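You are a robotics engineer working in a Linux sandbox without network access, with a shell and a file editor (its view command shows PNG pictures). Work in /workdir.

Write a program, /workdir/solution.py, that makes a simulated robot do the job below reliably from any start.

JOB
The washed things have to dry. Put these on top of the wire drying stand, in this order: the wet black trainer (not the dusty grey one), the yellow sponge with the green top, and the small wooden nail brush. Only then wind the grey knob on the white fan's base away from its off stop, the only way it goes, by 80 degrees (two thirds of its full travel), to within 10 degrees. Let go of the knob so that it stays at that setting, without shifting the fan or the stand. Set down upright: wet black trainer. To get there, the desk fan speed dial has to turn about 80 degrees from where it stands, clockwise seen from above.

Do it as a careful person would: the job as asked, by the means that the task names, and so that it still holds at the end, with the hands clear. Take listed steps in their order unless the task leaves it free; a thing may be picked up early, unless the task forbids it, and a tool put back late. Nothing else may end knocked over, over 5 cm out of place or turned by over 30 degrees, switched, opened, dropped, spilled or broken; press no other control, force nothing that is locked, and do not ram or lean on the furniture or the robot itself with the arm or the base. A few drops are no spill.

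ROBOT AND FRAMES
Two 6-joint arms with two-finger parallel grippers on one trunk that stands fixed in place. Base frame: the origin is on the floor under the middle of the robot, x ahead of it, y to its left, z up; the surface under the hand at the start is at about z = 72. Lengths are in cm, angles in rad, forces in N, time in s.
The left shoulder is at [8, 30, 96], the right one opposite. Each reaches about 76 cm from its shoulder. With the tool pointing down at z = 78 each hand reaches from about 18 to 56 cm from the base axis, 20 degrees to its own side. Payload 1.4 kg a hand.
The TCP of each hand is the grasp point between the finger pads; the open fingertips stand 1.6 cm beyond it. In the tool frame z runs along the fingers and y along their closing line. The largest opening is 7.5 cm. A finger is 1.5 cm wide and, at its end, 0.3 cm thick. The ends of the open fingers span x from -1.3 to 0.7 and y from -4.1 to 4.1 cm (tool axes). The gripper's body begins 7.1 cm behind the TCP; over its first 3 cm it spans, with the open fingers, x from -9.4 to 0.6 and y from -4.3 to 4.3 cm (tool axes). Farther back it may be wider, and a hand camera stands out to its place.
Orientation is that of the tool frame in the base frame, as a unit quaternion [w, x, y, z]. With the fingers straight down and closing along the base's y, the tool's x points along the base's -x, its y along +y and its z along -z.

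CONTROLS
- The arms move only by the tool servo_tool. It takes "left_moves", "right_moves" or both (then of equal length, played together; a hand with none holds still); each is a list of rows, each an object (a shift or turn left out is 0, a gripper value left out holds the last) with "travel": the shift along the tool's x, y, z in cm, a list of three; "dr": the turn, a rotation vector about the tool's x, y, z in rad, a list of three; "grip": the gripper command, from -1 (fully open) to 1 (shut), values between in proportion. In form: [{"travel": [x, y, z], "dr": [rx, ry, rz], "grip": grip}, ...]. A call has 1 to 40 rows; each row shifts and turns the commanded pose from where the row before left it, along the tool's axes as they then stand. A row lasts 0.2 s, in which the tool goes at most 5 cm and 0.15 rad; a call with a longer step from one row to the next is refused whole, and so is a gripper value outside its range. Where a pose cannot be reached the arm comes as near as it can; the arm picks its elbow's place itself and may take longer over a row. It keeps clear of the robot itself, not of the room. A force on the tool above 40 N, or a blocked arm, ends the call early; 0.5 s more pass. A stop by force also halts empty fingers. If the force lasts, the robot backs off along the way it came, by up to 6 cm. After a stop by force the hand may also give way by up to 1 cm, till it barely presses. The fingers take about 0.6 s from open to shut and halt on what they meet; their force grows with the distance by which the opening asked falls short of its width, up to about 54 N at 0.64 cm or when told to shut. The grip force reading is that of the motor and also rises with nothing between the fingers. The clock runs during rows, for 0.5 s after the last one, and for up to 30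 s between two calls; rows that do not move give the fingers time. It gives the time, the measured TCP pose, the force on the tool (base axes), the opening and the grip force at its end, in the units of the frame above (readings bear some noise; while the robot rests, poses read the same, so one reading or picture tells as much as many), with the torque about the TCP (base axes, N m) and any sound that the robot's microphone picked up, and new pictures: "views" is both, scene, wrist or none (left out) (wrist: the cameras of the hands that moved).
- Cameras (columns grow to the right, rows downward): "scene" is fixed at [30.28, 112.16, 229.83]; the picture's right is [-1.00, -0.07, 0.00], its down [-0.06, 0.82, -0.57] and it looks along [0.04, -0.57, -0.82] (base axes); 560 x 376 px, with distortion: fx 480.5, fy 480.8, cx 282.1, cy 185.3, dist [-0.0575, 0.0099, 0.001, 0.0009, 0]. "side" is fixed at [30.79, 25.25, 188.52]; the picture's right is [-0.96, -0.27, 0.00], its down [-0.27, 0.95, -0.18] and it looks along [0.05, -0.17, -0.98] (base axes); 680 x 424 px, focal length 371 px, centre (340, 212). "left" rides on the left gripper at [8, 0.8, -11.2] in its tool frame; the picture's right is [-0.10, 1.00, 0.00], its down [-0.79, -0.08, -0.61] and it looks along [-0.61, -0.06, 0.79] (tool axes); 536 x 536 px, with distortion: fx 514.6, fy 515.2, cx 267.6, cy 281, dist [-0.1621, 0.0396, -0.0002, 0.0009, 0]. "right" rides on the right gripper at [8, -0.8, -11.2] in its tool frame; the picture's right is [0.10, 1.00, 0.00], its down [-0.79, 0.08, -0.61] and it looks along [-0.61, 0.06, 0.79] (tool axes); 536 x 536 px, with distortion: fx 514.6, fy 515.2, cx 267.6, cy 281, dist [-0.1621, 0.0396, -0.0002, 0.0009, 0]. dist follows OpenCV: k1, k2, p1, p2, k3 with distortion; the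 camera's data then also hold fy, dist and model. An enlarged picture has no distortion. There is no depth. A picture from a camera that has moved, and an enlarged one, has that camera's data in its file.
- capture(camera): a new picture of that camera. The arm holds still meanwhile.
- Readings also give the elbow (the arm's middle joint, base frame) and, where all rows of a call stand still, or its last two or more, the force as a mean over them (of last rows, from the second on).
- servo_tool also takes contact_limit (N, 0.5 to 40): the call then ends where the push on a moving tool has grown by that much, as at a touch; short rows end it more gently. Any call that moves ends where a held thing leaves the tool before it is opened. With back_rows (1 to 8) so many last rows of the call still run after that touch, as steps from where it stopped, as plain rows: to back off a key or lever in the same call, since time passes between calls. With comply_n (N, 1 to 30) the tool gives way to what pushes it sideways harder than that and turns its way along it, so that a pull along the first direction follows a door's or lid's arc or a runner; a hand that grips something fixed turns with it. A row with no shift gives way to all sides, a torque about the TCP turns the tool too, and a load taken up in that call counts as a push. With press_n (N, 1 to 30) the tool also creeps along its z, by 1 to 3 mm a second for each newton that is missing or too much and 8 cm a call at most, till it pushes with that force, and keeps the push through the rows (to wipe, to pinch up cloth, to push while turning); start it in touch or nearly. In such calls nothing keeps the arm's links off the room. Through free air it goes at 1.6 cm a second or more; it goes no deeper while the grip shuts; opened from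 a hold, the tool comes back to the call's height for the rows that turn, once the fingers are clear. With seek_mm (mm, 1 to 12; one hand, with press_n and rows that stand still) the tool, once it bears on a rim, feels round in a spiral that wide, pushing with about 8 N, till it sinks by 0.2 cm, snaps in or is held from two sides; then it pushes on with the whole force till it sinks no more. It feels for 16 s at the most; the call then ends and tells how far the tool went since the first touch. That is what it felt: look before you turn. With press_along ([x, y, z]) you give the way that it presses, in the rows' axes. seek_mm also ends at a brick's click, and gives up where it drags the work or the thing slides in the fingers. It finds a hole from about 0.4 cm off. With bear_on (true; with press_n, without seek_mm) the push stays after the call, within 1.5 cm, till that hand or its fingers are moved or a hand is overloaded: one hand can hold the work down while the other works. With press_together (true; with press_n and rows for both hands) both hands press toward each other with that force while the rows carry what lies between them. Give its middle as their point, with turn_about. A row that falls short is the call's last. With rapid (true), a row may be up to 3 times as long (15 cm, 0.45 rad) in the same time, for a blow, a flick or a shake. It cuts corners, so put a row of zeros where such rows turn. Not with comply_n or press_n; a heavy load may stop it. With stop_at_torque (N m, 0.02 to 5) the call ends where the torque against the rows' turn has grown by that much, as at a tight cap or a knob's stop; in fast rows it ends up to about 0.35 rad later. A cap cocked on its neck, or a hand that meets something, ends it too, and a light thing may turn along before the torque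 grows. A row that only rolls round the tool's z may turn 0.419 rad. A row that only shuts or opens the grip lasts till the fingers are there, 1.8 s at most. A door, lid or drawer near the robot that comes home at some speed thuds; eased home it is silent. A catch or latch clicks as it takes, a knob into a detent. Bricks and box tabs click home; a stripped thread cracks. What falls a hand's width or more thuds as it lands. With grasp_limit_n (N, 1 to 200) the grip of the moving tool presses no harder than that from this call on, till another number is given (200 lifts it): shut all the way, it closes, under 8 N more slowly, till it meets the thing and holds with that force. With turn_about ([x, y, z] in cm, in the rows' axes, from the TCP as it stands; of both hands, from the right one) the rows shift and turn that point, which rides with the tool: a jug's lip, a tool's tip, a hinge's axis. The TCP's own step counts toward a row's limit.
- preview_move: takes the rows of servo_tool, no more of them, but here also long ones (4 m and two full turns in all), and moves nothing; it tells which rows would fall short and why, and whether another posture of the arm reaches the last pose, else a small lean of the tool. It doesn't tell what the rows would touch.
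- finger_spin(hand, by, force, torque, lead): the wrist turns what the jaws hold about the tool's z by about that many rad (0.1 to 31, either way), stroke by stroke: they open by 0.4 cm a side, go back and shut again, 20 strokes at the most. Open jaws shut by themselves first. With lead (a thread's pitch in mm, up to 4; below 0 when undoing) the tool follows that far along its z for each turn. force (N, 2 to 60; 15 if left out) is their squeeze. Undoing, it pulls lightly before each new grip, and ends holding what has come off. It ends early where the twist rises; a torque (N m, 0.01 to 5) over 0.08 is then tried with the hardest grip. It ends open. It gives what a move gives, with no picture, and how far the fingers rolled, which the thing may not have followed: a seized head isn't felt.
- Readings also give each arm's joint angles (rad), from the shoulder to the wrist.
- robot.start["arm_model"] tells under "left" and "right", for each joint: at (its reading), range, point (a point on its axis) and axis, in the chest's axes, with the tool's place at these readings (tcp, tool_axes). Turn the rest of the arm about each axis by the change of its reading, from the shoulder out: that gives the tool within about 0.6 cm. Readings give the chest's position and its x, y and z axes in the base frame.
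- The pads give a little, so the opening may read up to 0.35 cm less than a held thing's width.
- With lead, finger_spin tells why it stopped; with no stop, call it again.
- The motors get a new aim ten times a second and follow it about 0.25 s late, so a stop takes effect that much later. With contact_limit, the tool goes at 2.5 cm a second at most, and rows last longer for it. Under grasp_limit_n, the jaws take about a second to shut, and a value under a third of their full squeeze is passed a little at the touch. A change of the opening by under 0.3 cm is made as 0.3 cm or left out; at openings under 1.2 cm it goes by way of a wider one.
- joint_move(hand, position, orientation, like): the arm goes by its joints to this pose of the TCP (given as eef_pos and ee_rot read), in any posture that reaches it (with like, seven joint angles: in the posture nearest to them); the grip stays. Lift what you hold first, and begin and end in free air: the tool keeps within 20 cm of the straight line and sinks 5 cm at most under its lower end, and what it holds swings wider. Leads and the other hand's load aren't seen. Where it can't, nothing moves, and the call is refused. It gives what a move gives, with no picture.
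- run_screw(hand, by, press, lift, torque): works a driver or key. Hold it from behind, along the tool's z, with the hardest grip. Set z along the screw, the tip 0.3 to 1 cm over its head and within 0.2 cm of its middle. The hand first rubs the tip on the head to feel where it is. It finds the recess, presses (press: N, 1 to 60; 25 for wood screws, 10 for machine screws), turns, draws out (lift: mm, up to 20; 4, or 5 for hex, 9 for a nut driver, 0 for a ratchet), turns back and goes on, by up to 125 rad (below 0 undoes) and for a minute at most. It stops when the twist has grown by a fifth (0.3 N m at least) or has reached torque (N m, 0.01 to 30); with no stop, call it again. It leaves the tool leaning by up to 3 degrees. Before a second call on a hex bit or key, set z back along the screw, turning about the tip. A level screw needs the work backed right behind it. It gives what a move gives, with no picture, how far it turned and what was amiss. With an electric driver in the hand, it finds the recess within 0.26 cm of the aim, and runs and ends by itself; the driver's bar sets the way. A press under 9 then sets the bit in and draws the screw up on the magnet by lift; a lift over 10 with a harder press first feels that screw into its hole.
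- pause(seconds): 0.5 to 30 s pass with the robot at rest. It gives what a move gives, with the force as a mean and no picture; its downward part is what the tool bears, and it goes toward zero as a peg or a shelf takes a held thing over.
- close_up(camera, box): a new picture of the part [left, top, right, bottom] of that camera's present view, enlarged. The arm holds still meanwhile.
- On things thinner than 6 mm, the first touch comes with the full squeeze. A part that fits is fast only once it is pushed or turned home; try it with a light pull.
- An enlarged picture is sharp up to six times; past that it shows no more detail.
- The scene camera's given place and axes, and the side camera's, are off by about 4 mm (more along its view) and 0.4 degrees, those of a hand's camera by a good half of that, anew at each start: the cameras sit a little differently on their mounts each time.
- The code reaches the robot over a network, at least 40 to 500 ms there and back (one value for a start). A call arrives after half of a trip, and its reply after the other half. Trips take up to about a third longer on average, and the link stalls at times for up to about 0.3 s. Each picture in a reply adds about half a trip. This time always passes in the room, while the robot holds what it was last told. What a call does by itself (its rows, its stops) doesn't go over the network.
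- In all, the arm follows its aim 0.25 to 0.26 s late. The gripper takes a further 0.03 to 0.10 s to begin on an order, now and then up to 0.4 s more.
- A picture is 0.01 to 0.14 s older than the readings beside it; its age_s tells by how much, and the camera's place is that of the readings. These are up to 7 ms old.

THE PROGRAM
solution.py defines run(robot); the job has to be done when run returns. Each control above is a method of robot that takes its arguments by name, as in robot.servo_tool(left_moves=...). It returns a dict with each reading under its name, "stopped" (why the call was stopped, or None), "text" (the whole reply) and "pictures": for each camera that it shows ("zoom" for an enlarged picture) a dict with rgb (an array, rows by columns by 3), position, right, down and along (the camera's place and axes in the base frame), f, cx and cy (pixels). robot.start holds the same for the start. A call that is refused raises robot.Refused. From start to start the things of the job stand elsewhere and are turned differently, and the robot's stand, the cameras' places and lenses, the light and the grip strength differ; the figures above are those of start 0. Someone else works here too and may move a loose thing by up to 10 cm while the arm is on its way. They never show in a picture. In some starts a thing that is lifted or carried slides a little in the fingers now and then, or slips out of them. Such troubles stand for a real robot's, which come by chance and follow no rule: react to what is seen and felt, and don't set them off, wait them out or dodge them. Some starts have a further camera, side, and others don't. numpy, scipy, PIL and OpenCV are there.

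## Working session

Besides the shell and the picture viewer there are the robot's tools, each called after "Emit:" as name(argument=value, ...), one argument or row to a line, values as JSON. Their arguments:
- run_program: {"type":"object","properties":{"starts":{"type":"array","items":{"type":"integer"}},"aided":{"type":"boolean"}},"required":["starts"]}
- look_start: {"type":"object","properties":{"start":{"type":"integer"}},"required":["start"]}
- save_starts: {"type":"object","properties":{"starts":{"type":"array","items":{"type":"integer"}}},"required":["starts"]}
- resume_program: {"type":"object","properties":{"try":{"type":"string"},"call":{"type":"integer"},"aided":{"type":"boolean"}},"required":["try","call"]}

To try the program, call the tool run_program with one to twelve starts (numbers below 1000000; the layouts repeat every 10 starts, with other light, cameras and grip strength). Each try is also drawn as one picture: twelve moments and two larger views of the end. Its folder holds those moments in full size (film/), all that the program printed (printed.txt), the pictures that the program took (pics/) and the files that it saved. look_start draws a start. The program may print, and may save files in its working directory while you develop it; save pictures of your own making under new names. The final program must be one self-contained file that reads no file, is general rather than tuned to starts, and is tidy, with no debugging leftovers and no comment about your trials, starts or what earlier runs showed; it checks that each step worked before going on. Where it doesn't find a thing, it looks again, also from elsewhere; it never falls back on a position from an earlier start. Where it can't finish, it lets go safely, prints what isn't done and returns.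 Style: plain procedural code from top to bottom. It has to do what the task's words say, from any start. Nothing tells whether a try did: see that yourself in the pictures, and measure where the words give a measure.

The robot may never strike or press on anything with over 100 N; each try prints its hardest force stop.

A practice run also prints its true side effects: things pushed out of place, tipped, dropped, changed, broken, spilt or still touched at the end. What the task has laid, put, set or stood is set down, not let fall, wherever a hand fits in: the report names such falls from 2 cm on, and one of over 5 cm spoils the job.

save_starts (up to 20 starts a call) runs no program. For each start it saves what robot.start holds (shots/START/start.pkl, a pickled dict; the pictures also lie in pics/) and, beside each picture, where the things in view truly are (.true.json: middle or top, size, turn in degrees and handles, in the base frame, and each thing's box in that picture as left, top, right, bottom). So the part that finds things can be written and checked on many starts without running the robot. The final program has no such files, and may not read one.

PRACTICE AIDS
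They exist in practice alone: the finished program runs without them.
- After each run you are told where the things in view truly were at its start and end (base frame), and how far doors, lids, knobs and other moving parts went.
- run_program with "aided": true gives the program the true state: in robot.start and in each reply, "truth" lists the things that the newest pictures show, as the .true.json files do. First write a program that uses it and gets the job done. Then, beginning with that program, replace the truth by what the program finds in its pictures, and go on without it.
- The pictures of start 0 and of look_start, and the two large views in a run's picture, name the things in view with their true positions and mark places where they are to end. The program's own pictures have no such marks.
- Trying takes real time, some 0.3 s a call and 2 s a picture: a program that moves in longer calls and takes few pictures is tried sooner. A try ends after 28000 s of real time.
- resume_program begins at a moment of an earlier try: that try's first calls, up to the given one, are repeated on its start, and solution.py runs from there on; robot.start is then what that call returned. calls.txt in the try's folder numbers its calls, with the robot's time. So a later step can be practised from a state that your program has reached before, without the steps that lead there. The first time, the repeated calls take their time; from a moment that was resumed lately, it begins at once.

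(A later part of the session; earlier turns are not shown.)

```bash
cd /workdir && cat src/4_plan.py
```

```text
# ---------------------------------------------------------------- planning

# Heights over a grip: where the hand arrives, turns straight down and is lined up.
HOVER, LOW, OVER = 8.5, 5.2, 3.8
SAG = {"trainer": 3.5, "sponge": 1.0, "brush": 1.0}  # How far a thing may slide down in the fingers.
# Hand poses before the knob: distance back from it, height over the table, lean in degrees.
KNOB_GRIP = (0.45, 5.05, 65)
KNOB_ABOVE = (1.2, 5.6, 65)
KNOB_ENTRY = (3.6, 6.6, 64)
KNOB_NEAR = (5.0, 8.5, 45)
KNOB_FAR = (10.0, 12.5, 20)
# In tool axes: a hand's camera, and the direction in which the fingers hide least from it.
HAND_CAMERA = np.array([8.0, 0, -11.2])
CLEAR_SIGHT = np.array([-0.47, 0, 0.88])


def outermost(name):
    """A few points of the model that span nearly all of it."""
    reaches = CORNERS[name] / np.ptp(CORNERS[name], axis=0) @ block(*[(-1, 0, 1)] * 3).T
    return CORNERS[name][np.unique(reaches.argmax(0))]


def solids_of(name, place):
    if name == "stand":
        # Fingertips may go a little way under its top, between the legs and over their rails.
        ends, sides = ([14.7, 15.3], [-14.7, -15.3]), ([12.2, 12.8], [-12.2, -12.8])
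        core = np.vstack([block([-15.3, 15.3], [-12.8, 12.8], [12.2, 12.8]),
                          block([-11, 11], [-8.5, 8.5], [0])])
        legs = [block(xs, ys, [0, 12.8]) for xs in ends for ys in sides]
        rails = [block(xs, [-12.8, 12.8], [0, 0.5]) for xs in ends]
        return [apply(place, solid) for solid in [core, *legs, *rails]]
    if name == "fan":
        return [apply(place, part) for _, part in MODELS[name]]
    return [apply(place, outermost(name) * [1, 1, 1.2 if name == "trainer" else 1])]


def gap_meter(solids):
    """A function that gives the distance from points to the nearest of these convex solids."""
    faces = [np.unique(ConvexHull(solid).equations.round(3), axis=0) for solid in solids]

    def gap(points):
        columns = points.reshape(-1, 3).T
        gaps = [(planes[:, :3] @ columns + planes[:, 3:]).max(0) for planes in faces]
        return np.min(gaps, 0).reshape(points.shape[:-1])
    return gap


def obstacles(world, without=()):
    return gap_meter([TRUNK_ZONE] + [solid for name, place in world.places.items()
                                     if name not in without for solid in solids_of(name, place)])


def ball_gaps(gap, stations, balls):
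    """Gap of each of the hand's balls at each station, to the obstacles and to the table."""
    points = stations[:, None, :3] + balls[:, :3] @ tool_axes(stations).transpose(0, 2, 1)
    return gap(points) - balls[:, 3], points[..., 2] - TABLE_Z - balls[:, 3]


def arm_gaps(gap, hand, stations):
    links, spare = arm_posture(hand, stations)
    return gap(links[:, :5]) - 4.0, spare


def room(gap, hand, stations, balls):
    """The least gap between the obstacles and the hand or arm along a list of stations.

    Each entry of the list may also hold many stations: the result then holds as many gaps.
    """
    flat = np.reshape(stations, (-1, 6))
    gaps = np.hstack([ball_gaps(gap, flat, balls)[0], arm_gaps(gap, hand, flat)[0]])
    return gaps.min(1).reshape(np.shape(stations)[:-1]).min(0)


def load_balls(grip, sag=0.0):
    """The held thing, in tool axes, as balls of no size."""
    points = apply(grip.in_hand, outermost(grip.name)) - sag * UP @ tool_axes(grip.aligned)
    return np.pad(points, [(0, 0), (0, 1)])


def plan_path(world, hand, goal, balls, without=()):
    """Stations from where the hand is to the goal, by way of two points that keep it clear."""
    start, gap = station(world, hand), obstacles(world, without)

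    def shortfalls(path):
        to_things, to_table = ball_gaps(gap, path, balls)
        to_arm, spare = arm_gaps(gap, hand, path)
        gaps = np.hstack([np.minimum(to_things, to_table + 1), to_arm, 2 + spare[:, None]])
        wanted = np.minimum(3.5, np.linspace(gaps[0], gaps[-1], len(path)).clip(0.5) + 1)
        return (wanted - gaps).clip(0), gaps[1:-1].min()

    def path_by(vias):
        legs = [start, *vias, goal]
        return np.vstack([np.linspace(a, b, 9)[:-1] for a, b in zip(legs, legs[1:])] + [goal])

    def merit(vias):
        path = path_by(vias)
        length = np.linalg.norm(np.diff(path, axis=0) * [1, 1, 1, 15, 40, 25], axis=1).sum()
        return -(shortfalls(path)[0].max(1) ** 2).sum() - 0.05 * length

    top = max(start[2], goal[2])
    tries = [np.array([raised(a, top + rise - a[2]) for a in np.linspace(start, goal, 11)[picks]])
             for rise in (0, 5, 10, 16) for picks in ([0, 10], [3, 7], [0, 5], [5, 10])]
    vias = max(tries, key=merit)
    leaning = 0 if world.held else 0.2
    change, _ = climb(lambda x: merit(vias + x.reshape(2, 6)), [4, 4, 4, 0.3, 0, leaning] * 2, 300)
    vias = vias + change.reshape(2, 6)
    if shortfalls(route([start, *vias, goal], 1.0))[1] < -0.5:
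        return None
    return [*vias, goal]


def trainer_grips(place):
    """One finger goes inside the collar. Both are rolled to match its wall, which leans inward."""
    for side, way, lean, twist in product((1, -1), (1, -1), (3, 12, 22, 28, 34, 40), range(-20, 21, 10)):
        heading = wrap(bearing(place[:3, 1] * side * way) - np.pi / 2)
        point = apply(place, [-5.45, 2.5 * side, 5.8]) - 0.075 * (32 - lean) * unit(heading)
        aligned = np.array([*point, heading, way * 8 * DEG, lean * DEG])
        yield SimpleNamespace(
            kind=(side, way, lean), station=aligned + [0, 0, 0, twist * DEG, 0, 0], aligned=aligned,
            width=0.9, opening=4.4, vaults=False, merit=-abs(lean - 27) / 15 - abs(twist) / 10)


def block_grips(name, place):
    """Grips across a block; in a tight place twisted, rolled aside or near its end.

    It may be set down with a little more or less lean, since it then swings level in the fingers.
    What lies on its side is held by the fingertips. What is upside down can make a vault
    if it is held by its near end with much lean.
    """
    corners = TOE_CAP if name == "trainer" else CORNERS[name]
    heights, middle = apply(place, corners)[:, 2], apply(place, (corners.min(0) + corners.max(0)) / 2)
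    if is_upside_down(place):
        middle[2], backs = heights.min() + 1.9, (0, 2.6)
    else:
        depth = 1.5 if is_upright(place) else 0.5
        middle[2], backs = max(heights.min() + 2.3, heights.max() - depth), (0, 1.5, 3)
    for axis, width in zip(place[:3, :3].T, np.ptp(corners, axis=0)):
        if abs(axis[2]) > 0.7 or width > OPEN - 1:
            continue
        opening = min(OPEN, width + 2.6)
        twists, rolls = ((0, -15, 15), (0, -15, 15, -28, 28)) if opening < OPEN else ((0,), (0, -18, 18))
        for way, lean, back, twist, roll, tilt in product(
                (1, -1), range(0, 50, 7), backs, twists, rolls, (0, -14, 14) if is_upright(place) else [0]):
            heading = wrap(bearing(axis * way) - np.pi / 2)
            square = np.array([*(middle - back * unit(heading)), heading, 0, lean * DEG])
            lower_finger = (opening / 2 + 0.3) * np.sin(abs(roll) * DEG)
            vaults = is_upside_down(place) and back > 0 and lean > 40 and not roll
            yield SimpleNamespace(
                kind=lean + tilt, width=width, opening=opening, vaults=vaults,
                station=backed(square + np.array([0, 0, 0, twist, roll, 0]) * DEG,
                               max(0, lower_finger - 0.65)),
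                aligned=square + np.array([0, 0, 0, 0, roll / 2, tilt]) * DEG,
                merit=(lean / 6 if vaults else -((lean - 23) / 15) ** 2 - back ** 2 / 8)
                - abs(twist) / 10 - abs(roll) / 7 - abs(tilt) / 7)


def clear_grips(world, name, without=()):
    """The grips that a hand can reach and has room for, best first; of each kind only the best.

    Closing fingers turn the thing into line with them: it is then held as from "aligned".
    """
    place, gap, best = world.places[name], obstacles(world, (name, *without)), {}
    by_collar = name == "trainer" and is_upright(place)
    grips = list(trainer_grips(place) if by_collar else block_grips(name, place))
    descents = np.array([backed(grip.station, height) for height in (0, 2.5, LOW, HOVER) for grip in grips])
    to_hand = ball_gaps(gap, descents, hand_balls(max(grip.opening for grip in grips)))[0].min(1)
    for hand in SHOULDERS:
        to_arm, spares = arm_gaps(gap, hand, descents)
        clears = np.minimum(to_hand, to_arm.min(1)).reshape(4, -1).min(0)
        for grip, clear, spare in zip(grips, clears, spares.reshape(4, -1).min(0)):
            merit = grip.merit + 0.5 * min(spare, 3) + min(clear, 3) + 3 * min(clear - 1.5, 0)
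            merit -= 2 * sum(distance(grip.station, failed) < 2 for failed in world.failed[hand])
            rival = best.get((hand, grip.kind))
            if clear > -0.7 and spare > 0.5 and (not rival or merit > rival.merit):
                best[hand, grip.kind] = SimpleNamespace(**{
                    **vars(grip), "name": name, "hand": hand, "merit": merit, "clear": clear,
                    "in_hand": np.linalg.inv(tool_place(grip.aligned)) @ place})
    return sorted(best.values(), key=lambda grip: -grip.merit)[:16]


def spots_for(world, grips):
    """Ways to set a thing on the stand from these grips: the best for each place and direction."""
    name, stand = grips[0].name, world.places["stand"]
    grid = apply(stand, block(np.arange(-13.5, 14, 1.5), np.arange(-12, 13, 1.5), [0]))
    least, ample = (-5, 1.0) if name == "trainer" else (0, 2.5)
    knob_hand = np.vstack([apply(tool_place(at), hand_balls(OPEN)[:, :3])
                           for at in knob_stations(world.places["fan"])])
    found = []
    for grip in grips:
        headings = bearing(stand[:3, 3] - SHOULDERS[grip.hand]) + np.arange(-80, 81, 10) * DEG
        spots = np.array([[*point, heading, *grip.aligned[4:]] for point in grid for heading in headings])
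        points = load_balls(grip)[:, :3] @ tool_axes(spots).transpose(0, 2, 1)
        spots[:, 2] = STAND_Z - points[..., 2].min(1)
        points += spots[:, None, :3]
        inside, middles = stand_margin(world, points).min(1), points.mean(1)
        spare = np.minimum(*(arm_posture(grip.hand, raised(spots, up))[1] for up in (0, SAG[name] + 4)))
        wires_crossed = np.ptp(points @ stand[:3, 0], axis=1) / 1.5
        to_knob_hand = np.linalg.norm(middles[:, None] - knob_hand, axis=-1).min(1)
        merits = (grip.merit + 2 * np.minimum(inside, ample) + np.minimum(spare, 2)
                  + np.minimum(wires_crossed, 4) + np.minimum(to_knob_hand - 11, 0))
        for later in THINGS[THINGS.index(name) + 1:]:
            # Leave room over what still lies on the table, in case that is moved toward the stand.
            apart = np.linalg.norm((points - world.places[later][:3, 3])[..., :2], axis=-1).min(1)
            merits += (0.25 if name == "trainer" else 0.1) * np.minimum(apart - 18, 0)
        for i in np.flatnonzero((inside > least) & (stand_margin(world, middles) > (5 if name == "trainer" else 2.5)) & (spare > 0.7)):
            cell = (*(middles[i, :2] // 2.8), spots[i, 3] // (30 * DEG))
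            found.append((merits[i], cell, grip, spots[i]))

    gap, best = obstacles(world, (name, "stand")), {}
    for merit, cell, grip, spot in sorted(found, key=lambda entry: -entry[0]):
        if cell not in best:
            balls = np.vstack([hand_balls(release_opening(grip)), load_balls(grip)])
            way_out = np.array([spot, backed(spot, LOW), backed(spot, HOVER)])
            clear = room(gap, grip.hand, way_out, balls)
            best[cell] = clear > 0.7 and SimpleNamespace(
                grip=grip, station=spot, place=tool_place(spot) @ grip.in_hand,
                merit=merit + crowding(clear),
                balls=np.vstack([np.column_stack([apply(tool_place(at), balls[:, :3]), balls[:, 3]])
                                 for at in (spot, way_out[2], grip.station)]))
    return list(filter(None, best.values()))


def release_opening(grip):
    return min(grip.opening, grip.width + (3.5 if grip.name == "trainer" else 1.5))


def crowding(gap):
    return np.minimum(gap - 3, 0) - 20 * (gap < 0.7)


def plan_spot(world, grips):
    """Choose a grip and a spot on the stand that also leave room for the things still to come."""
    first = THINGS.index(grips[0].name)
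    choices = [spots_for(world, grips)]
    if not choices[0]:
        return None
    for later in range(first + 1, len(THINGS)):
        grips = clear_grips(world, THINGS[later], without=THINGS[first:later])
        choices.append(grips and spots_for(world, grips))
    choices = list(filter(None, choices))

    def conflicts(earlier, later):
        gap = gap_meter(solids_of(earlier[0].grip.name, np.eye(4)))
        balls = np.array([spot.balls for spot in later], np.float32)
        return np.array([crowding((gap(apply(np.linalg.inv(spot.place), balls[..., :3]))
                                   - balls[..., 3]).min(1)) for spot in earlier])

    merits = [np.array([spot.merit for spot in spots]) for spots in choices]
    if len(choices) == 2:
        merits[0] += (conflicts(*choices) + merits[1]).max(1)
    if len(choices) == 3:
        rest = conflicts(*choices[1:]) + merits[1][:, None] + merits[2]
        merits[0] += [(rest + second[:, None] + third).max() for second, third in
                      zip(conflicts(choices[0], choices[1]), conflicts(choices[0], choices[2]))]
    return choices[0][merits[0].argmax()]


def vault(start):
    """Stations that swing the hand over the lower end of what it holds, till that lies flat."""
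    x, y, z, heading, roll, lean = start.T
    radius = z - TABLE_Z - 0.6
    return [np.stack([x + radius * np.sin(angle) * np.cos(heading),
                      y + radius * np.sin(angle) * np.sin(heading),
                      TABLE_Z + 2.2 + (radius - 2.2) * np.cos(angle),
                      heading, roll, lean * np.cos(0.75 * angle)], -1)
            for angle in np.array([0, 20, 45, 70, 90]) * DEG]


def plan_righting(world, grips):
    """Choose a grip and a free spot on the table, for a thing that can't go on the stand as it lies.

    From its side it is rolled over an edge, from upside down it is stood on end for a vault.
    Otherwise it is only brought to where there is more room.
    """
    name, found = grips[0].name, []
    gap = obstacles(world, [name])
    for grip in grips:
        rise = (tool_place(grip.aligned) @ grip.in_hand)[2, 2]
        rolls = (70, -70, 77, -77, 84, -84) if name == "trainer" else (60, -60)
        turns = product(rolls if abs(rise) < 0.8 else [0], [-98 * grip.vaults])
        spots = np.array([[x, y, 0, heading * DEG, roll * DEG, grip.aligned[5] + pitch * DEG]
                          for x, y, heading, (roll, pitch) in
                          product(range(34, 60, 5), range(-35, 50, 5), range(-120, 121, 20), turns)])
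        axes = tool_axes(spots)
        points = spots[:, None, :3] + load_balls(grip)[:, :3] @ axes.transpose(0, 2, 1)
        spots[:, 2] = TABLE_Z - points[..., 2].min(1)
        drawn_out = spots - np.pad(9 * axes[..., 2], [(0, 0), (0, 3)])
        ways = np.array([raised(spots, 8), *(vault(spots) if grip.vaults else [spots, drawn_out])])
        spare = np.min([arm_posture(grip.hand, way)[1] for way in ways], 0)
        gains = axes[:, 2] @ grip.in_hand[:3, 2] - rise
        picks = (spare > 0.7) & (gains > -0.3) & within(points, (31, 66), (-38, 55)).all(1)
        if picks.any():
            balls = np.vstack([hand_balls(release_opening(grip)), load_balls(grip)])
            clear = room(gap, grip.hand, ways[:, picks], balls)
            askew = abs(wrap(spots[:, 3] - bearing(spots[:, :3] - SHOULDERS[grip.hand])))
            merits = (grip.merit + np.minimum(spare, 3) - 3 * askew
                      + gains * (30 if name == "trainer" else 8))[picks]
            merits += 0.7 * np.minimum(clear, 9)
            found += [SimpleNamespace(grip=grip, station=spot, merit=merit)
                      for spot, merit in zip(spots[picks][clear > 2], merits[clear > 2])]
    return max(found, key=lambda spot: spot.merit, default=None)


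def plan_outlook(world, point):
    """A hand and a station from which its camera has this point well in view."""
    gap, best, best_merit = obstacles(world), None, -np.inf
    for hand, lean, distance, swing in product(SHOULDERS, (-15, 0, 15, 30), (44, 38, 32), (0, -30, 30)):
        at = np.array([0, 0, 0, bearing(point - SHOULDERS[hand]) + swing * DEG, 0, lean * DEG])
        at[:3] = point - apply(tool_place(at), HAND_CAMERA + distance * CLEAR_SIGHT)
        merit = distance / 4 - lean / 15 - abs(swing) / 30
        if (merit > best_merit and at[0] < 42 and at[2] > STAND_Z + 6
                and arm_posture(hand, at[None])[1] > 1 and room(gap, hand, at[None], hand_balls(OPEN)) > 3):
            best, best_merit = (hand, at), merit
    return best


def knob_station(fan, back, height, lean, swing=0.0):
    """The hand before the knob, pointing at it from a heading swung off the fan's axis (degrees)."""
    spot = KNOB - back * unit(swing * DEG) + height * UP
    return station_of(fan @ tool_place(np.array([*spot, swing * DEG, 0, lean * DEG])))


def knob_stations(fan):
    return [knob_station(fan, *KNOB_GRIP, swing) for swing in (-12, 12)] + [
        knob_station(fan, *KNOB_NEAR), knob_station(fan, *KNOB_FAR)]
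```

```bash
cd /workdir && cat src/5_motion.py
```

```text
# ---------------------------------------------------------------- moving and looking

FAIR, GOOD = 0.35, 0.5  # Qualities of a fit: enough to go by, and enough to stop searching.


def call(world, control, **arguments):
    reply = getattr(world.robot, control)(**arguments)
    if "time_s" in reply:
        world.readings = reply
    return reply


def station(world, hand):
    w, x, y, z = world.readings[hand + "_ee_rot"]
    axes = Rotation.from_quat([x, y, z, w]).as_matrix()
    return station_of(place_at(world.readings[hand + "_eef_pos"], axes))


def follow(world, hand, stations, step, **options):
    """Give the hand the steps between these stations; return why it was stopped, if it was."""
    path = route(stations, step)
    axes = tool_axes(path)
    rows = [{"travel": (shift @ a).tolist(), "dr": Rotation.from_matrix(a.T @ b).as_rotvec().tolist()}
            for shift, a, b in zip(np.diff(path[:, :3], axis=0), axes, axes[1:])]
    for first in range(0, len(rows), 40):
        reply = call(world, "servo_tool", **{hand + "_moves": rows[first:first + 40]}, **options)
        if reply["stopped"]:
            return reply["stopped"]
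    return None


def move(world, hand, goals, step=3.0, **options):
    return follow(world, hand, [station(world, hand), *goals], step, **options)


def reach(world, hand, goals, step=3.0, slack=0.3, **options):
    """Move, then take up what the soft joints have left undone."""
    stopped = move(world, hand, goals, step, **options)
    for _ in range(2):
        error = goals[-1] - station(world, hand)
        if stopped or max(np.linalg.norm(error[:3]), 12 * np.linalg.norm(error[3:])) < slack:
            break
        stopped = move(world, hand, goals[-1:], 1.0, **options)
    return stopped


def set_fingers(world, hand, opening, **options):
    """Open or shut the fingers; return the opening that they come to."""
    row = {"grip": float(np.clip(1 - 2 * opening / OPEN, -1, 1))}
    return call(world, "servo_tool", **{hand + "_moves": [row]}, **options)[hand + "_grip_width"]


def press_down(world, hand, depth):
    """Let the hand sink, by about depth at most, till it or what it holds bears on something."""
    heights = [station(world, hand)[2]]
    for count in (20, *[8] * int(depth)):
        down = (-UP @ tool_axes(station(world, hand))).tolist()
        reply = call(world, "servo_tool", **{hand + "_moves": [{"travel": [0, 0, 0]}] * count},
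                     press_n=3, press_along=down)
        heights.append(station(world, hand)[2])
        if reply["stopped"] or heights[-2] - heights[-1] < 0.5 or heights[0] - heights[-1] > depth:
            break


def ease_off(world, hand):
    """Take the push back, or the soft arm would spring forward when the fingers open."""
    height = station(world, hand)[2]
    for _ in range(6):
        if station(world, hand)[2] < height + 0.2:
            move(world, hand, [raised(station(world, hand), 0.5)])


def travel(world, hand, goal, slack=0.25, without=()):
    """Go to a station along a clear path; return whether the hand got there."""
    balls = hand_balls(world.readings[hand + "_grip_width"])
    if world.held:
        balls = np.vstack([balls, load_balls(world.held, SAG[world.held.name])])
    path = plan_path(world, hand, goal, balls, without)
    if path is None or reach(world, hand, path, 2.0 if world.held else 3.0, slack):
        return False
    return np.linalg.norm((station(world, hand) - goal)[:3]) < 1.5 + slack


def park(world, but=None):
    for hand, goal in PARKED.items():
        if hand != but and np.linalg.norm((station(world, hand) - goal)[:3]) > 4:
            travel(world, hand, goal, slack=3)


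def snap(world, camera, centre=None, radius=None):
    """A picture from this camera, enlarged around a ball if one is given; None if out of view."""
    if centre is None:
        return call(world, "capture", camera=camera)["pictures"][camera]
    whole = snap(world, camera) if camera in SHOULDERS else world.robot.start["pictures"][camera]
    pixels = project(whole, centre + radius * np.vstack([np.eye(3), -np.eye(3)]))
    size = whole["rgb"].shape[1::-1]
    low, high = np.clip([pixels.min(0), pixels.max(0)], 0, size).astype(int)
    if (high - low).min() < 16:
        return None
    box = [*low.tolist(), *high.tolist()]
    return call(world, "close_up", camera=camera, box=box)["pictures"]["zoom"]


def fixed_pictures(world, *ball):
    return [snap(world, camera, *ball) for camera in world.robot.start["pictures"]
            if camera not in SHOULDERS]


def outlooks(world, near, fixed):
    """Pictures from the fixed cameras, then from the hands all over the table, nearest first."""
    park(world)
    if fixed:
        yield None, fixed_pictures(world)
    points = sorted(block([31, 50], [-32, -11, 11, 33], [TABLE_Z]),
                    key=lambda point: np.linalg.norm(point - near))
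    for point in [near, *points]:
        hand, at = plan_outlook(world, point) or (None, None)
        if hand:
            park(world, but=hand)
            set_fingers(world, hand, OPEN)
            if travel(world, hand, at, slack=3):
                yield hand, [snap(world, hand)]


def find(world, names, fixed=True):
    """Locate these things anew, looking from one place after another till each is seen well."""
    known = [middle_of(name, world.places[name]) for name in names if name in world.places]
    qualities = dict.fromkeys(names, FAIR)
    for hand, pictures in outlooks(world, known[0] if known else np.array([35, -15, TABLE_Z]), fixed):
        for name in names:
            if qualities[name] < GOOD:
                place, quality = search(world, pictures, name)
                if name == "brush" and name in world.handled and not hand:
                    quality = min(quality, GOOD - 0.1)  # From afar its bristles don't show.
                if quality > qualities[name]:
                    world.places[name], qualities[name] = place, quality
        if min(qualities.values()) >= GOOD:
            break
    park(world)
    for name in names:
        if qualities[name] == FAIR:
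            raise Unfinished(f"the {name} was not found")
        if fixed and (name == "trainer" or name in world.handled):
            # The fixed cameras tell best where it lies, if they see it at all.
            look_again(world, name)


def look_again(world, name, hand=None, steps=(1.5, 1.5, 0, 0, 0, 0.15), least=FAIR):
    """Fit a thing near its last place, with a hand's camera or else with the fixed ones.

    If it is seen, note its place and return how far off it was; if not, return infinity.
    """
    old, model = world.places[name], name
    if hand and name == "trainer":
        # From so close only one end shows, and it hardly tells how far off it is.
        model = "collar" if is_upright(old) else "toe"
        steps, least = (0.9, 0.8, 0.05, 0, 0, 0), least - 0.1
    elif hand and name == "brush" and is_upside_down(old):
        steps, least = (0.2, 0.8, 0, 0, 0, 0.05), least - 0.2  # The bristles hide most of the wood.
    ball = middle_of(name, old), VIEW_RADII[name]
    pictures = [snap(world, hand)] if hand else fixed_pictures(world, *ball)
    place, quality = fit_near(world, model, old, pictures, steps)
    if quality < least:
        return np.inf
    world.places[name] = place
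    return shifted_by(name, old, place)


def camera_error(world, hand, view, fingers):
    """How far the fingers seem to lie from where they are read; the same holds for what is near them."""
    tool, everywhere = tool_place(station(world, hand)), SimpleNamespace(**vars(view))
    everywhere.valid = np.ones_like(view.valid)
    return (fit(world, [everywhere], fingers, [tool], (0.25, 0.25, 0.25, 0, 0, 0))[0] - tool)[:3, 3]


def check_on(world, name):
    """Whether a thing has stayed where it was, as far as the fixed cameras can tell."""
    old = world.places[name]
    pictures = fixed_pictures(world, middle_of(name, old), VIEW_RADII[name])
    place, quality = fit_near(world, name, old, pictures, (2.5, 2.5, 0, 0, 0, 0.1))
    if name in THINGS and quality and quality < FAIR:
        place, quality = search(world, fixed_pictures(world), name)
    if quality < GOOD + 0.1 or shifted_by(name, old, place) < 1.5:
        return True
    world.places[name] = place
    return False
```

```bash
cd /workdir && cat src/6_job.py; cat build.sh; cat sub.py
```

```text
# ---------------------------------------------------------------- the three things

SQUEEZE = {"trainer": 200, "sponge": 6, "brush": 10}
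ALONG_TOP = (0.4, 0.7, 0, 0, 0, 0.05)  # Steps of a fit from close by that keeps a thing's height.


def withdraw(world, grip, opening):
    """Open the fingers and lift them off a thing. The sponge may catch on a tip: shutting frees it."""
    hand = grip.hand
    for _ in range(3):
        set_fingers(world, hand, opening)
        at = station(world, hand)
        move(world, hand, [backed(at, 4.4)], 0.8)
        if grip.name != "sponge" or set_fingers(world, hand, 0, grasp_limit_n=SQUEEZE["sponge"]) < 0.3:
            break
        press_down(world, hand, LOW)
        ease_off(world, hand)
    set_fingers(world, hand, opening)
    move(world, hand, [backed(at, LOW), backed(at, HOVER)], 0.8)


def still_held(world):
    """Whether the thing is still between the fingers; if it is gone, note where it was lost."""
    held = world.held
    if world.readings[held.hand + "_grip_width"] > 0.6 * held.width or set_fingers(world, held.hand, 0) > 0.25:
        return True
    world.places[held.name] = tool_place(station(world, held.hand)) @ held.in_hand
    world.places[held.name][2, 3] = TABLE_Z
    world.held = None
    return False


def sideways_error(world, grip, target, on_thing):
    """From just over a thing, see how far aside the target lies; None if the thing isn't seen."""
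    name, hand, picture = grip.name, grip.hand, snap(world, grip.hand)
    place, quality = fit_near(world, name, world.places[name], [picture], (0.3, 0.3, 0.4, 0, 0, 0.05))
    if quality < FAIR:
        return None
    view, across = make_view(world, picture, station(world, hand)[:3], 6.5, 400), tool_axes(target)[:, 1]
    goal = (place @ on_thing)[:3, 3] - camera_error(world, hand, view, "open fingers")
    log('   centre off %.2f'%((goal - target[:3]) @ across)) #DEV
    return (target[:3] - goal) @ across * across


def come_down(world, grip, misses):
    """Bring the open fingers round the thing, looking on the way; return the station reached.

    Return None if the thing isn't seen near its place, or the hand is held up. After misses the
    hand's camera is trusted further, since a thing that fell may rest on another one.
    """
    name, hand, target = grip.name, grip.hand, grip.station
    on_thing = np.linalg.inv(world.places[name]) @ tool_place(target)
    doubt = min(misses, 3) + (2.4 if name == "trainer" else 3.5)
    rise = 0.6 + min(misses, 3) * (1.0 if name == "trainer" else 0.3)
    set_fingers(world, hand, OPEN)
    if not travel(world, hand, backed(target, HOVER), slack=0.8):
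        return None
    for height, steps in ((HOVER, (1, 1, 0.6, 0, 0, 0.1)), (LOW, ALONG_TOP)):
        if height == LOW:
            move(world, hand, [backed(target, LOW + 0.6)], 1.0)
            move(world, hand, [backed(target, LOW)], 1.0)
        if look_again(world, name, hand, steps) > doubt:
            return None
        target = station_of(world.places[name] @ on_thing)
        swing = 0.07 * max(grip.clear, 0.7)
        target[2] = grip.station[2] + np.clip(target[2] - grip.station[2], 0, rise)
        target[3] = grip.station[3] + np.clip(wrap(target[3] - grip.station[3]), -swing, swing)
    set_fingers(world, hand, grip.opening)
    barely_fits, across = grip.opening == OPEN, tool_axes(target)[:, 1]
    for _ in range(5):
        # Coming down the same way each time, the joints lag the same, so the correction holds.
        move(world, hand, [backed(target, height) for height in (OVER + 2.8, LOW, OVER)], 1.0)
        error = sideways_error(world, grip, target, on_thing) if barely_fits else 0
        if error is None:
            return None
        target[:3] -= error
        aside = (station(world, hand) - backed(target, OVER))[:3] @ across
        log('   aside %.2f'%aside) #DEV
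        if abs(aside) < (0.15 if barely_fits else 0.4):
            break
    stopped = follow(world, hand, [backed(target, OVER), target], 0.8, contact_limit=14)
    if not stopped and station(world, hand)[2] > target[2] + 0.5 and world.readings[hand + "_wrist_force"][2] < 7:
        move(world, hand, [target], 0.8, contact_limit=14)
    log('   target',_st(target)) #DEV
    if np.linalg.norm((station(world, hand) - target)[:3]) > 1.5 or (
            barely_fits and look_again(world, name, hand, (0.3, 0.3, 0.4, 0, 0, 0), 0.22) == np.inf):
        world.handled.add(name)  # A finger may have tipped it.
        return None
    return target


def let_go(world):
    held, world.held = world.held, None
    world.places[held.name] = tool_place(station(world, held.hand)) @ held.in_hand
    withdraw(world, held, release_opening(held))


def pick_up(world, grip, misses):
    """Take the thing and lift it a little; return whether it is held."""
    name, hand = grip.name, grip.hand
    target = come_down(world, grip, misses)
    if target is not None:
        width = set_fingers(world, hand, 0, grasp_limit_n=min(20, SQUEEZE[name]))
        if width > 0.3:
            world.handled.add(name)
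        if SQUEEZE[name] > 20:
            width = set_fingers(world, hand, 0, grasp_limit_n=SQUEEZE[name])
        if 0.55 * grip.width < width < grip.width + 0.9:
            world.held = grip
            del world.places[name]
            reach(world, hand, [backed(target, LOW)], 1.0, slack=1.0)
            if still_held(world):
                if world.readings[hand + "_grip_width"] > 0.75 * width or misses > 2:
                    return True
                # It has slid down to the fingertips: put it back and take it anew.
                press_down(world, hand, LOW + 2)
                ease_off(world, hand)
                let_go(world)
                return False
    world.failed[hand].append(grip.station)
    withdraw(world, grip, max(grip.opening, world.readings[hand + "_grip_width"]))
    return False


def turn_over(world, spot):
    """Set the held thing down on the table so that it comes to lie the right way up."""
    held = world.held
    arrived = travel(world, held.hand, raised(spot.station, SAG[held.name] + 3.7), slack=0.8)
    if still_held(world):
        if arrived and held.vaults:
            set_fingers(world, held.hand, 0, grasp_limit_n=4)  # It has to swivel in the fingers.
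            move(world, held.hand, vault(spot.station), 0.7, contact_limit=25)
        else:
            press_down(world, held.hand, 30)
        let_go(world)


def set_on_stand(world, spot):
    """Carry the held thing over its spot, lower it by feel and let go; return whether that was done."""
    held = world.held
    height = SAG[held.name] + 3.7
    for _ in range(4):
        arrived = travel(world, held.hand, raised(spot.station, height), slack=0.8)
        if not still_held(world):
            return False
        if check_on(world, "stand") and arrived:
            press_down(world, held.hand, height + 2.5)
            if not still_held(world):
                return False
            if -2.5 < station(world, held.hand)[2] - spot.station[2] < height - 1:
                ease_off(world, held.hand)
                let_go(world)
                world.places[held.name] = spot.place
                return True
            move(world, held.hand, [raised(spot.station, height + 1.5)], 1.0)
        spot = plan_spot(world, [held])
        if not spot:
            break
    raise Unfinished(f"no clear spot was reached with the {held.name}")


def is_on_stand(world, name):
    place = world.places[name]
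    middle = middle_of(name, place)
    return middle[2] > STAND_Z and stand_margin(world, middle) > 1 and is_upright(place)


def put_on_stand(world, name):
    """Go on till the thing has been set down on the stand and is seen to lie there, upright."""
    misses = 0
    for _ in range(12):
        grips = clear_grips(world, name)
        on_stand = grips and is_upright(world.places[name]) and plan_spot(world, grips)
        spot = on_stand or grips and plan_righting(world, grips)
        taken = spot and pick_up(world, spot.grip, misses)
        if taken and not on_stand:
            turn_over(world, spot)
            find(world, [name])
        elif taken and set_on_stand(world, spot):
            # Seen from the fixed cameras, the trainer may hide the small things.
            seen = name != "trainer" and look_again(world, name, spot.grip.hand, ALONG_TOP) < 3.5
            park(world)
            if look_again(world, name, least=0.22) == np.inf and not seen:
                find(world, [name])
            if is_on_stand(world, name):
                return
        else:
            misses += 1
            if misses > 2:
                world.handled.add(name)
            find(world, [name], fixed=misses % 3 != 0)
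    raise Unfinished(f"the {name} could not be taken, or did not stay on the stand")


# ---------------------------------------------------------------- the knob

def face_knob(world, outlook):
    """Go to an outlook before the knob; return whether the hand got there."""
    return any(travel(world, "right", knob_station(world.places["fan"], *outlook, swing), slack=0.6)
               for swing in (0, 10, -10))


def look_at_fan(world, least):
    """Fit the fan's foot with the right hand's camera; return how far off it was, if it is seen."""
    fan = world.places["fan"]
    place, quality = fit_near(world, "foot", fan, [snap(world, "right")], (1, 1, 1.5, 0.04, 0.04, 0.1))
    if quality < least:
        return np.inf
    world.places["fan"] = place
    return np.linalg.norm(apply(place, KNOB) - apply(fan, KNOB))


def read_knob(world, expected):
    """The knob's angle in degrees, clockwise from pointing at the fan's stem."""
    for _ in range(4):
        moved = look_at_fan(world, GOOD) if face_knob(world, KNOB_FAR) else np.inf
        if moved == np.inf:
            find(world, ["fan"])
        if moved > 2.5:
            continue
        fan = world.places["fan"]
        guesses = [fan @ place_at(KNOB, turn(-UP * (expected + off) * DEG)) for off in (0, -25, 25, -50)]
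        centre = middle_of("knob", guesses[0])
        view = make_view(world, snap(world, "right", centre, 4), centre, VIEW_RADII["knob"], 400)
        knob, quality = fit(world, [view], "knob", guesses, (0.3, 0.3, 0.6, 0, 0, 0.2))
        if quality > GOOD:
            return -bearing((np.linalg.inv(fan) @ knob)[:3, 0]) / DEG
    raise Unfinished("the knob's setting cannot be seen")


def sight_knob(world, angle):
    """See the knob and the fingertips in one picture, which cancels the camera's own error.

    Return the fan's place as the hand has to take it, or None if the knob isn't there.
    """
    fan, tool = world.places["fan"], tool_place(station(world, "right"))
    guess = fan @ place_at(KNOB, turn(-UP * angle * DEG))
    centre = middle_of("knob", guess)
    view = make_view(world, snap(world, "right", centre, 5.5), centre, 4.4, 400)
    view.valid[:] = True
    knob, _ = fit(world, [view], "profile", [guess], (0.3, 0.3, 0.4, 0, 0, 0))
    fingers, _ = fit(world, [view], "fingers", [tool], (0.25, 0.25, 0.25, 0, 0, 0))
    log('   sight',((knob - guess - fingers + tool)[:3, 3]@fan[:3,:3]).round(2),'dark %.2f'%grade_of(view, ["dark"])[paint(view, "profile", knob) > 0].mean()) #DEV
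    if grade_of(view, ["dark"])[paint(view, "profile", knob) > 0].mean() < 0.2:
        return None
    return place_at((knob - guess - fingers + tool)[:3, 3], np.eye(3)) @ fan


def wind_knob(world, angle, goal):
    """Turn the knob from one angle to about another.

    The fan's cage hangs over the knob, so the hand comes in low and turns it in short strokes.
    """
    hand, gap = "right", obstacles(world, without=("fan",))

    def at(pose, swing):
        return knob_station(world.places["fan"], *pose, swing)

    def clearance(swing):
        stations = np.array([at(KNOB_GRIP, swing), at(KNOB_ENTRY, swing)])
        return min(2.0, room(gap, hand, stations, hand_balls(KNOB_OPENING))) - abs(swing) / 30

    middle = max((0, 4, -4), key=lambda swing: min(clearance(swing - 10), clearance(swing + 10)))
    entry = max((middle, middle + 8, middle - 8), key=clearance)
    strokes = int(np.ceil(abs(goal - angle) / 21))
    sweep = (goal - angle) / strokes + np.sign(goal - angle)  # The soft joints lose a little of it.
    set_fingers(world, hand, KNOB_OPENING)
    fan = None if reach(world, hand, [at(KNOB_ENTRY, entry)], 1.2) else sight_knob(world, angle)
    if fan is not None:
        world.places["fan"] = fan
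        stroke = [at(KNOB_GRIP, middle + share * sweep) for share in np.linspace(0.5, -0.5, 5)]
        stopped = reach(world, hand, [at(KNOB_ABOVE, entry)], 0.5) or reach(world, hand, stroke[:1], 0.5)
        for left in reversed(range(strokes)):
            if stopped or not 2.5 < set_fingers(world, hand, 0, grasp_limit_n=7) < 3.7:
                break
            stopped = follow(world, hand, stroke, 0.7)
            set_fingers(world, hand, KNOB_OPENING)
            if left and not stopped:
                stopped = follow(world, hand, stroke[::-1], 1.0)
                if np.linalg.norm((station(world, hand) - stroke[0])[:3]) > 0.4:
                    stopped = move(world, hand, stroke[:1], 0.5)
        set_fingers(world, hand, KNOB_OPENING)
        move(world, hand, [at(KNOB_ABOVE, entry), at(KNOB_ENTRY, entry)], 0.8)
    move(world, hand, [at(KNOB_NEAR, 0)], 1.2)
    set_fingers(world, hand, OPEN)


def set_knob(world, by):
    set_fingers(world, "right", OPEN)
    angle = read_knob(world, 0)
    goal = angle + by
    for tolerance in (5, 5, 5, 6, 7, 7):
        if face_knob(world, KNOB_NEAR) and not 1.5 < look_at_fan(world, FAIR) < np.inf:
            wind_knob(world, angle, goal)
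        angle = read_knob(world, goal)
        if abs(goal - angle) < tolerance:
            return
    raise Unfinished(f"the knob stands {abs(goal - angle):.0f} degrees off its setting")


# ---------------------------------------------------------------- the job

def run(robot):
    world = SimpleNamespace(robot=robot, readings=robot.start, places={}, held=None,
                            handled=set(), failed={hand: [] for hand in SHOULDERS})
    to_do = [f"{name} on the stand" for name in THINGS] + ["knob set"]
    try:
        for hand in PARKED:
            move(world, hand, [raised(station(world, hand), 7), PARKED[hand]])
        find(world, ["fan", "stand", *THINGS])
        for name in THINGS:
            put_on_stand(world, name)
            to_do.pop(0)
        for name in THINGS:
            if not check_on(world, name) and not is_on_stand(world, name):
                to_do.insert(0, f"{name} on the stand")
                put_on_stand(world, name)
                to_do.pop(0)
        set_knob(world, 80)
        print("Done: trainer, sponge and brush are on the stand, and the knob is set.")
    except (Unfinished, robot.Refused) as reason:
        print(f"Not done: {', '.join(to_do)} ({reason}).")
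    if world.held:
        press_down(world, world.held.hand, 30)
        ease_off(world, world.held.hand)
        let_go(world)
    park(world)
#!/bin/bash
# build.sh dev [extra.py] | final
cd /workdir
if [ "$1" = final ]; then cat src/[1-9]_*.py | grep -v '#DEV' > solution.py
else cat src/[1-9]_*.py $2 src/dev.py > solution.py; fi
python3 -c "import ast;ast.parse(open('solution.py').read())" && wc -l solution.py
def sub(p,*pairs):
    p='/workdir/src/'+p; s=open(p).read()
    for a,b in pairs:
        assert s.count(a)==1,(p,a,s.count(a)); s=s.replace(a,b)
    open(p,'w').write(s)
def between(p,a,b,new):
    p='/workdir/src/'+p; s=open(p).read(); i=s.index(a); j=s.index(b,i+1) if b else len(s)
    open(p,'w').write(s[:i]+new+s[j:])
```

```bash
cd /workdir && for f in src/[1-9]_*.py; do awk -v f=$f 'length>100 && !/#DEV/ {print f":"NR": "$0}' $f; done; cat dv.py; cat src/dev.py; cat x_noside.py; ls shots | head -50
```

```text
src/3_vision.py:7:                "collar": ["charcoal"], "toe": ["charcoal"], "profile": ["dark"], "fingers": ["dark"], "open fingers": ["dark"]}
src/3_vision.py:12: PART_OF = {"foot": "fan", "knob": "fan", "profile": "fan", "fingers": "fan", "collar": "trainer", "toe": "trainer"}
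src/3_vision.py:15: VIEW_RADII = {"trainer": 24, "sponge": 14, "brush": 14, "stand": 32, "fan": 32, "foot": 14, "knob": 2.8,
src/3_vision.py:59:     return cv2.fillConvexPoly(hull, cv2.convexHull(cv2.findNonZero(hull)), 1) if hull.any() else hull
src/3_vision.py:73:         centres = np.vstack([apply(tool_place(at), balls[:, :3]), arm_posture(hand, at[None])[0][0]])
src/3_vision.py:124:     rough = cv2.GaussianBlur(abs(sharp - cv2.GaussianBlur(sharp, (0, 0), 1.2)), (0, 0), 0.2 * view.scale)
src/3_vision.py:267:     heat = cv2.GaussianBlur(grade, (0, 0), width) + 0.4 * cv2.GaussianBlur(around, (0, 0), 3 * width)
src/4_plan.py:5: SAG = {"trainer": 3.5, "sponge": 1.0, "brush": 1.0}  # How far a thing may slide down in the fingers.
src/4_plan.py:114:     for side, way, lean, twist in product((1, -1), (1, -1), (3, 12, 22, 28, 34, 40), range(-20, 21, 10)):
src/4_plan.py:131:     heights, middle = apply(place, corners)[:, 2], apply(place, (corners.min(0) + corners.max(0)) / 2)
src/4_plan.py:141:         twists, rolls = ((0, -15, 15), (0, -15, 15, -28, 28)) if opening < OPEN else ((0,), (0, -18, 18))
src/4_plan.py:143:                 (1, -1), range(0, 50, 7), backs, twists, rolls, (0, -14, 14) if is_upright(place) else [0]):
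src/4_plan.py:165:     descents = np.array([backed(grip.station, height) for height in (0, 2.5, LOW, HOVER) for grip in grips])
src/4_plan.py:191:         spots = np.array([[*point, heading, *grip.aligned[4:]] for point in grid for heading in headings])
src/4_plan.py:196:         spare = np.minimum(*(arm_posture(grip.hand, raised(spots, up))[1] for up in (0, SAG[name] + 4)))
src/4_plan.py:205:         for i in np.flatnonzero((inside > least) & (stand_margin(world, middles) > (5 if name == "trainer" else 2.5)) & (spare > 0.7)):
src/4_plan.py:270:     """Choose a grip and a free spot on the table, for a thing that can't go on the stand as it lies.
src/4_plan.py:283:                           product(range(34, 60, 5), range(-35, 50, 5), range(-120, 121, 20), turns)])
src/4_plan.py:307:     for hand, lean, distance, swing in product(SHOULDERS, (-15, 0, 15, 30), (44, 38, 32), (0, -30, 30)):
src/4_plan.py:312:                 and arm_posture(hand, at[None])[1] > 1 and room(gap, hand, at[None], hand_balls(OPEN)) > 3):
src/4_plan.py:318:     """The hand before the knob, pointing at it from a heading swung off the fan's axis (degrees)."""
src/5_motion.py:23:     rows = [{"travel": (shift @ a).tolist(), "dr": Rotation.from_matrix(a.T @ b).as_rotvec().tolist()}
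src/5_motion.py:129:     for hand, pictures in outlooks(world, known[0] if known else np.array([35, -15, TABLE_Z]), fixed):
src/5_motion.py:170:     """How far the fingers seem to lie from where they are read; the same holds for what is near them."""
src/6_job.py:8:     """Open the fingers and lift them off a thing. The sponge may catch on a tip: shutting frees it."""
src/6_job.py:14:         if grip.name != "sponge" or set_fingers(world, hand, 0, grasp_limit_n=SQUEEZE["sponge"]) < 0.3:
src/6_job.py:25:     if world.readings[held.hand + "_grip_width"] > 0.6 * held.width or set_fingers(world, held.hand, 0) > 0.25:
src/6_job.py:36:     place, quality = fit_near(world, name, world.places[name], [picture], (0.3, 0.3, 0.4, 0, 0, 0.05))
src/6_job.py:39:     view, across = make_view(world, picture, station(world, hand)[:3], 6.5, 400), tool_axes(target)[:, 1]
src/6_job.py:82:     if not stopped and station(world, hand)[2] > target[2] + 0.5 and world.readings[hand + "_wrist_force"][2] < 7:
src/6_job.py:86:             barely_fits and look_again(world, name, hand, (0.3, 0.3, 0.4, 0, 0, 0), 0.22) == np.inf):
src/6_job.py:139:     """Carry the held thing over its spot, lower it by feel and let go; return whether that was done."""
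src/6_job.py:206:     place, quality = fit_near(world, "foot", fan, [snap(world, "right")], (1, 1, 1.5, 0.04, 0.04, 0.1))
src/6_job.py:222:         guesses = [fan @ place_at(KNOB, turn(-UP * (expected + off) * DEG)) for off in (0, -25, 25, -50)]
src/6_job.py:272:         stopped = reach(world, hand, [at(KNOB_ABOVE, entry)], 0.5) or reach(world, hand, stroke[:1], 0.5)
# offline vision harness
import sys,time,json,pickle,glob
exec(''.join(open('src/'+f).read() for f in('1_head.py','2_shapes.py','3_vision.py','4_plan.py')))
from sheet import sheet
def station(world,hand):
    w,x,y,z=world.readings[hand+'_ee_rot']
    return station_of(place_at(world.readings[hand+'_eef_pos'],Rotation.from_quat([x,y,z,w]).as_matrix()))
KEY={'trainer':'wet trainer','brush':'nail brush','stand':'wire drying stand','sponge':'sponge','fan':'desk fan speed dial'}
def truth_file(i):
    T={}
    for c in ('scene','side'):
        for t in json.load(open(f'shots/{i}/pics/000_{c}.true.json'))['things']:
            if 'centre' in t: T[t['name']]=t
    return T
def true_place(T,n):
    if n=='foot': n='fan'
    if n=='knob': F=true_place(T,'fan'); return F@place_at(KNOB,turn(-UP*T[KEY['fan']]['now']*DEG))
    t=T[KEY[n]]
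    if n=='sponge': c=np.array(t['corners'])[:,:2]; D=(c[:,None]-c).reshape(-1,2); d=np.linalg.norm(D,axis=1); yaw=bearing(D[abs(d-9).argmin()]) if abs(d-9).min()<abs(d-6).min()+.1 else bearing(D[abs(d-6).argmin()])+np.pi/2; z=t['top_z']-3.2
    elif n=='fan': yaw=(T['desk fan']['yaw']+90)*DEG; z=72
    else: yaw=t['yaw']*DEG; z=t['foot_top_z'][0]
    return place_at(np.array([*t['centre'][:2],z])+6*unit(yaw)*(n=='fan'),turn(UP*yaw))
def err(n,P,Q):
    if P is None: return np.array([99,99,99,99.])
    return np.r_[(P-Q)[:3,3],wrap(bearing(P[:3,0])-bearing(Q[:3,0]),2*np.pi if n in('trainer','fan','foot','knob') else np.pi)/DEG]
def show(view,name,place,txt='',grades=None):
    im=np.clip(view.rgb[:,:,::-1]*1.2,0,255).astype(np.uint8); im[~view.valid]//=2
    g=grades or [c for c in dict(MODELS[name])]; G=np.zeros_like(im)
    for k,c in enumerate(g[-3:]): G[...,k]=(view.grades[1+COLOURS.index(c)].clip(-1,1)*view.valid+1)*127
    if place is not None:
        L=paint(view,name,place); e=cv2.morphologyEx(L,cv2.MORPH_GRADIENT,np.ones((2,2),np.uint8))>0; im[e]=(0,255,0)
    im=np.hstack([im,G]); cv2.putText(im,txt,(2,12),0,.42,(0,255,255)); return im
def records(run):
    R=pickle.load(open((glob.glob(f'runs/{run}/rec.pkl') or glob.glob(f'runs/{run}*/rec.pkl'))[0],'rb'))
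    for e in R:
        e['pic']['rgb']=cv2.imdecode(e['pic']['jpg'],1); e['w']=SimpleNamespace(readings=e['r'],places=dict(e['places']),held=e['held'] and SimpleNamespace(**e['held']))
    return R


# ================= DEV HARNESS
import pickle as _pk, time as _tm, traceback as _tb
_LOG=open('log.txt','w'); _T={}; _REC=[]; _IMS=[]; _S={'pic':None}
def log(*a): print(*a,file=_LOG,flush=True)
_KEY={'toe':'wet trainer','profile':'desk fan speed dial','fingers':'-','open fingers':'-','collar':'wet trainer','trainer':'wet trainer','brush':'nail brush','stand':'wire drying stand','sponge':'sponge','fan':'desk fan speed dial','knob':'desk fan speed dial','foot':'desk fan speed dial'}
def _true(n):
    T=_T; t=T.get(_KEY[n])
    if t is None: return None
    if n=='sponge': c=np.array(t['corners'])[:,:2]; D=(c[:,None]-c).reshape(-1,2); d=np.linalg.norm(D,axis=1); yaw=bearing(D[abs(d-9).argmin()]) if abs(d-9).min()<abs(d-6).min()+.1 else bearing(D[abs(d-6).argmin()])+np.pi/2; z=t['centre'][2]-1.6
    elif n in('fan','knob','foot','profile'): yaw=(T.get('desk fan',{'yaw':-129})['yaw']+90)*DEG-(n in('knob','profile'))*t['now']*DEG; z=72
    else: yaw=t.get('yaw',0)*DEG; z=t['foot_top_z'][0]
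    return place_at(np.array([*t['centre'][:2],z])+6*unit(yaw)*(n in('fan','foot')),turn(UP*yaw))
def _err(n,P):
    Q=_true(n)
    if Q is None or P is None: return ''
    return 'err %s tilt %s'%(np.r_[(P-Q)[:3,3],wrap(bearing(P[:3,0])-bearing(Q[:3,0]),2*np.pi if n in('trainer','collar','fan','knob','foot') else np.pi)/DEG].round(1),_T[_KEY[n]].get('tilt'))
np.set_printoptions(suppress=True)
def _st(s): return ' '.join('%.1f'%v for v in np.r_[s[:3],s[3:]/DEG])
_call=call
def call(world,control,**a):
    r=_call(world,control,**a)
    for t in r.get('truth',[]):
        if 'centre' in t:
            o=_T.get(t['name'])
            if o and t['name'] in _KEY.values() and (np.linalg.norm(np.subtract(o['centre'],t['centre']))>.09 or abs(o.get('now',0)-t.get('now',0))>.4): log('      truth',t['name'],t['centre'],t.get('yaw',''),t.get('tilt',''),t.get('now',''))
            _T[t['name']]=t
    if control=='servo_tool':
        h='left' if 'left_moves' in a else 'right'; rows=a[h+'_moves']
        log('%6.1f'%r['time_s'],h[0],'n%d'%len(rows),('grip %.2f'%rows[0]['grip']) if 'grip' in rows[0] else 'PRESS' if 'press_n' in a else '',_st(station(world,h)),'w',r[h+'_grip_width'],'F',np.round(r[h+'_wrist_force']).astype(int),('STOP '+r['stopped'][:75]) if r['stopped'] else '',r.get('sound',''))
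    elif r.get('pictures'):
        for k,p in r['pictures'].items():
            p=dict(p); p['jpg']=cv2.imencode('.png' if a.get('camera') in SHOULDERS else '.jpg',p.pop('rgb'))[1]
            _REC.append(dict(camera=a.get('camera'),key=k,pic=p,T=dict(_T),places=dict(world.places),held=world.held and dict(vars(world.held)),r={k:v for k,v in world.readings.items() if k not in('pictures','truth','text','arm_model')}))
    return r
_fit=fit
def fit(world,views,name,guesses,*a,**k):
    P,q=_fit(world,views,name,guesses,*a,**k)
    if len(guesses)==1 or name=='knob':
        log('   fit',name,'#%d'%(len(_REC)-1),'q %.2f'%q,'up',(P[:2,2]/DEG).round(0),'moved %.1f'%shifted_by(name,guesses[0],P),_err(name,P))
        for v in filter(None,views):
            im=np.clip(v.rgb[:,:,::-1]*1.3,0,255).astype(np.uint8); im[~v.valid]//=2
            im[cv2.morphologyEx(paint(v,name,P),cv2.MORPH_GRADIENT,np.ones((2,2),np.uint8))>0]=(0,255,0)
            im=cv2.resize(im,(220,220)); cv2.putText(im,'%d %s %.2f'%(len(_REC)-1,name,q),(2,12),0,.45,(0,255,255)); _IMS.append(im)
    return P,q
_search=search
def search(world,pictures,name,*a,**k):
    P,q=_search(world,pictures,name,*a,**k); log('   search',name,'#%d'%(len(_REC)-1),'q %.2f'%q,P is not None and (P[:3,3].round(1),P[:3,2].round(1)),_err(name,P)); return P,q
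_plan_spot=plan_spot
def plan_spot(world,grips,*a,**k):
    s=_plan_spot(world,grips,*a,**k); log('== plan',grips[0].name,s and (s.grip.hand,_st(s.grip.station),'%.1f'%s.grip.merit,'->',_st(s.station),'%.1f'%s.merit)); return s
_plan_righting=plan_righting
def plan_righting(world,grips,*a,**k):
    s=_plan_righting(world,grips,*a,**k); log('== plan',grips[0].name,'RIGHTING',s and (s.grip.hand,_st(s.grip.station),'%.1f'%s.grip.merit,'->',_st(s.station),'%.1f'%s.merit)); return s
_plan_path=plan_path
def plan_path(world,hand,goal,*a,**k):
    p=_plan_path(world,hand,goal,*a,**k); log('   path',' > '.join(_st(s) for s in p) if p else 'NONE to '+_st(goal)); return p
_read_knob=read_knob
def read_knob(world,*a):
    r=_read_knob(world,*a); log('   READ %.1f true %s'%(r,_T.get(_KEY['knob'],{}).get('now'))); return r
_run=run
def run(robot):
    for t in robot.start.get('truth',[]):
        if 'centre' in t: _T[t['name']]=t
    t0=_tm.process_time()
    try: _run(robot)
    except Exception: log(_tb.format_exc()); print(_tb.format_exc()[-600:])
    log('cpu',_tm.process_time()-t0); _pk.dump(_REC,open('rec.pkl','wb'))
    if _IMS:
        while len(_IMS)%8: _IMS.append(0*_IMS[0])
        cv2.imwrite('fits.jpg',np.vstack([np.hstack(_IMS[i:i+8]) for i in range(0,len(_IMS),8)]))

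_run0=run
def run(robot):
    robot.start['pictures'].pop('side',None); _run0(robot)
0
1
10
11
12
13
14
15
16
17
18
19
2
20
21
22
23
24
25
26
27
28
29
3
30
31
32
33
34
35
36
37
38
39
4
5
6
7
8
9
```

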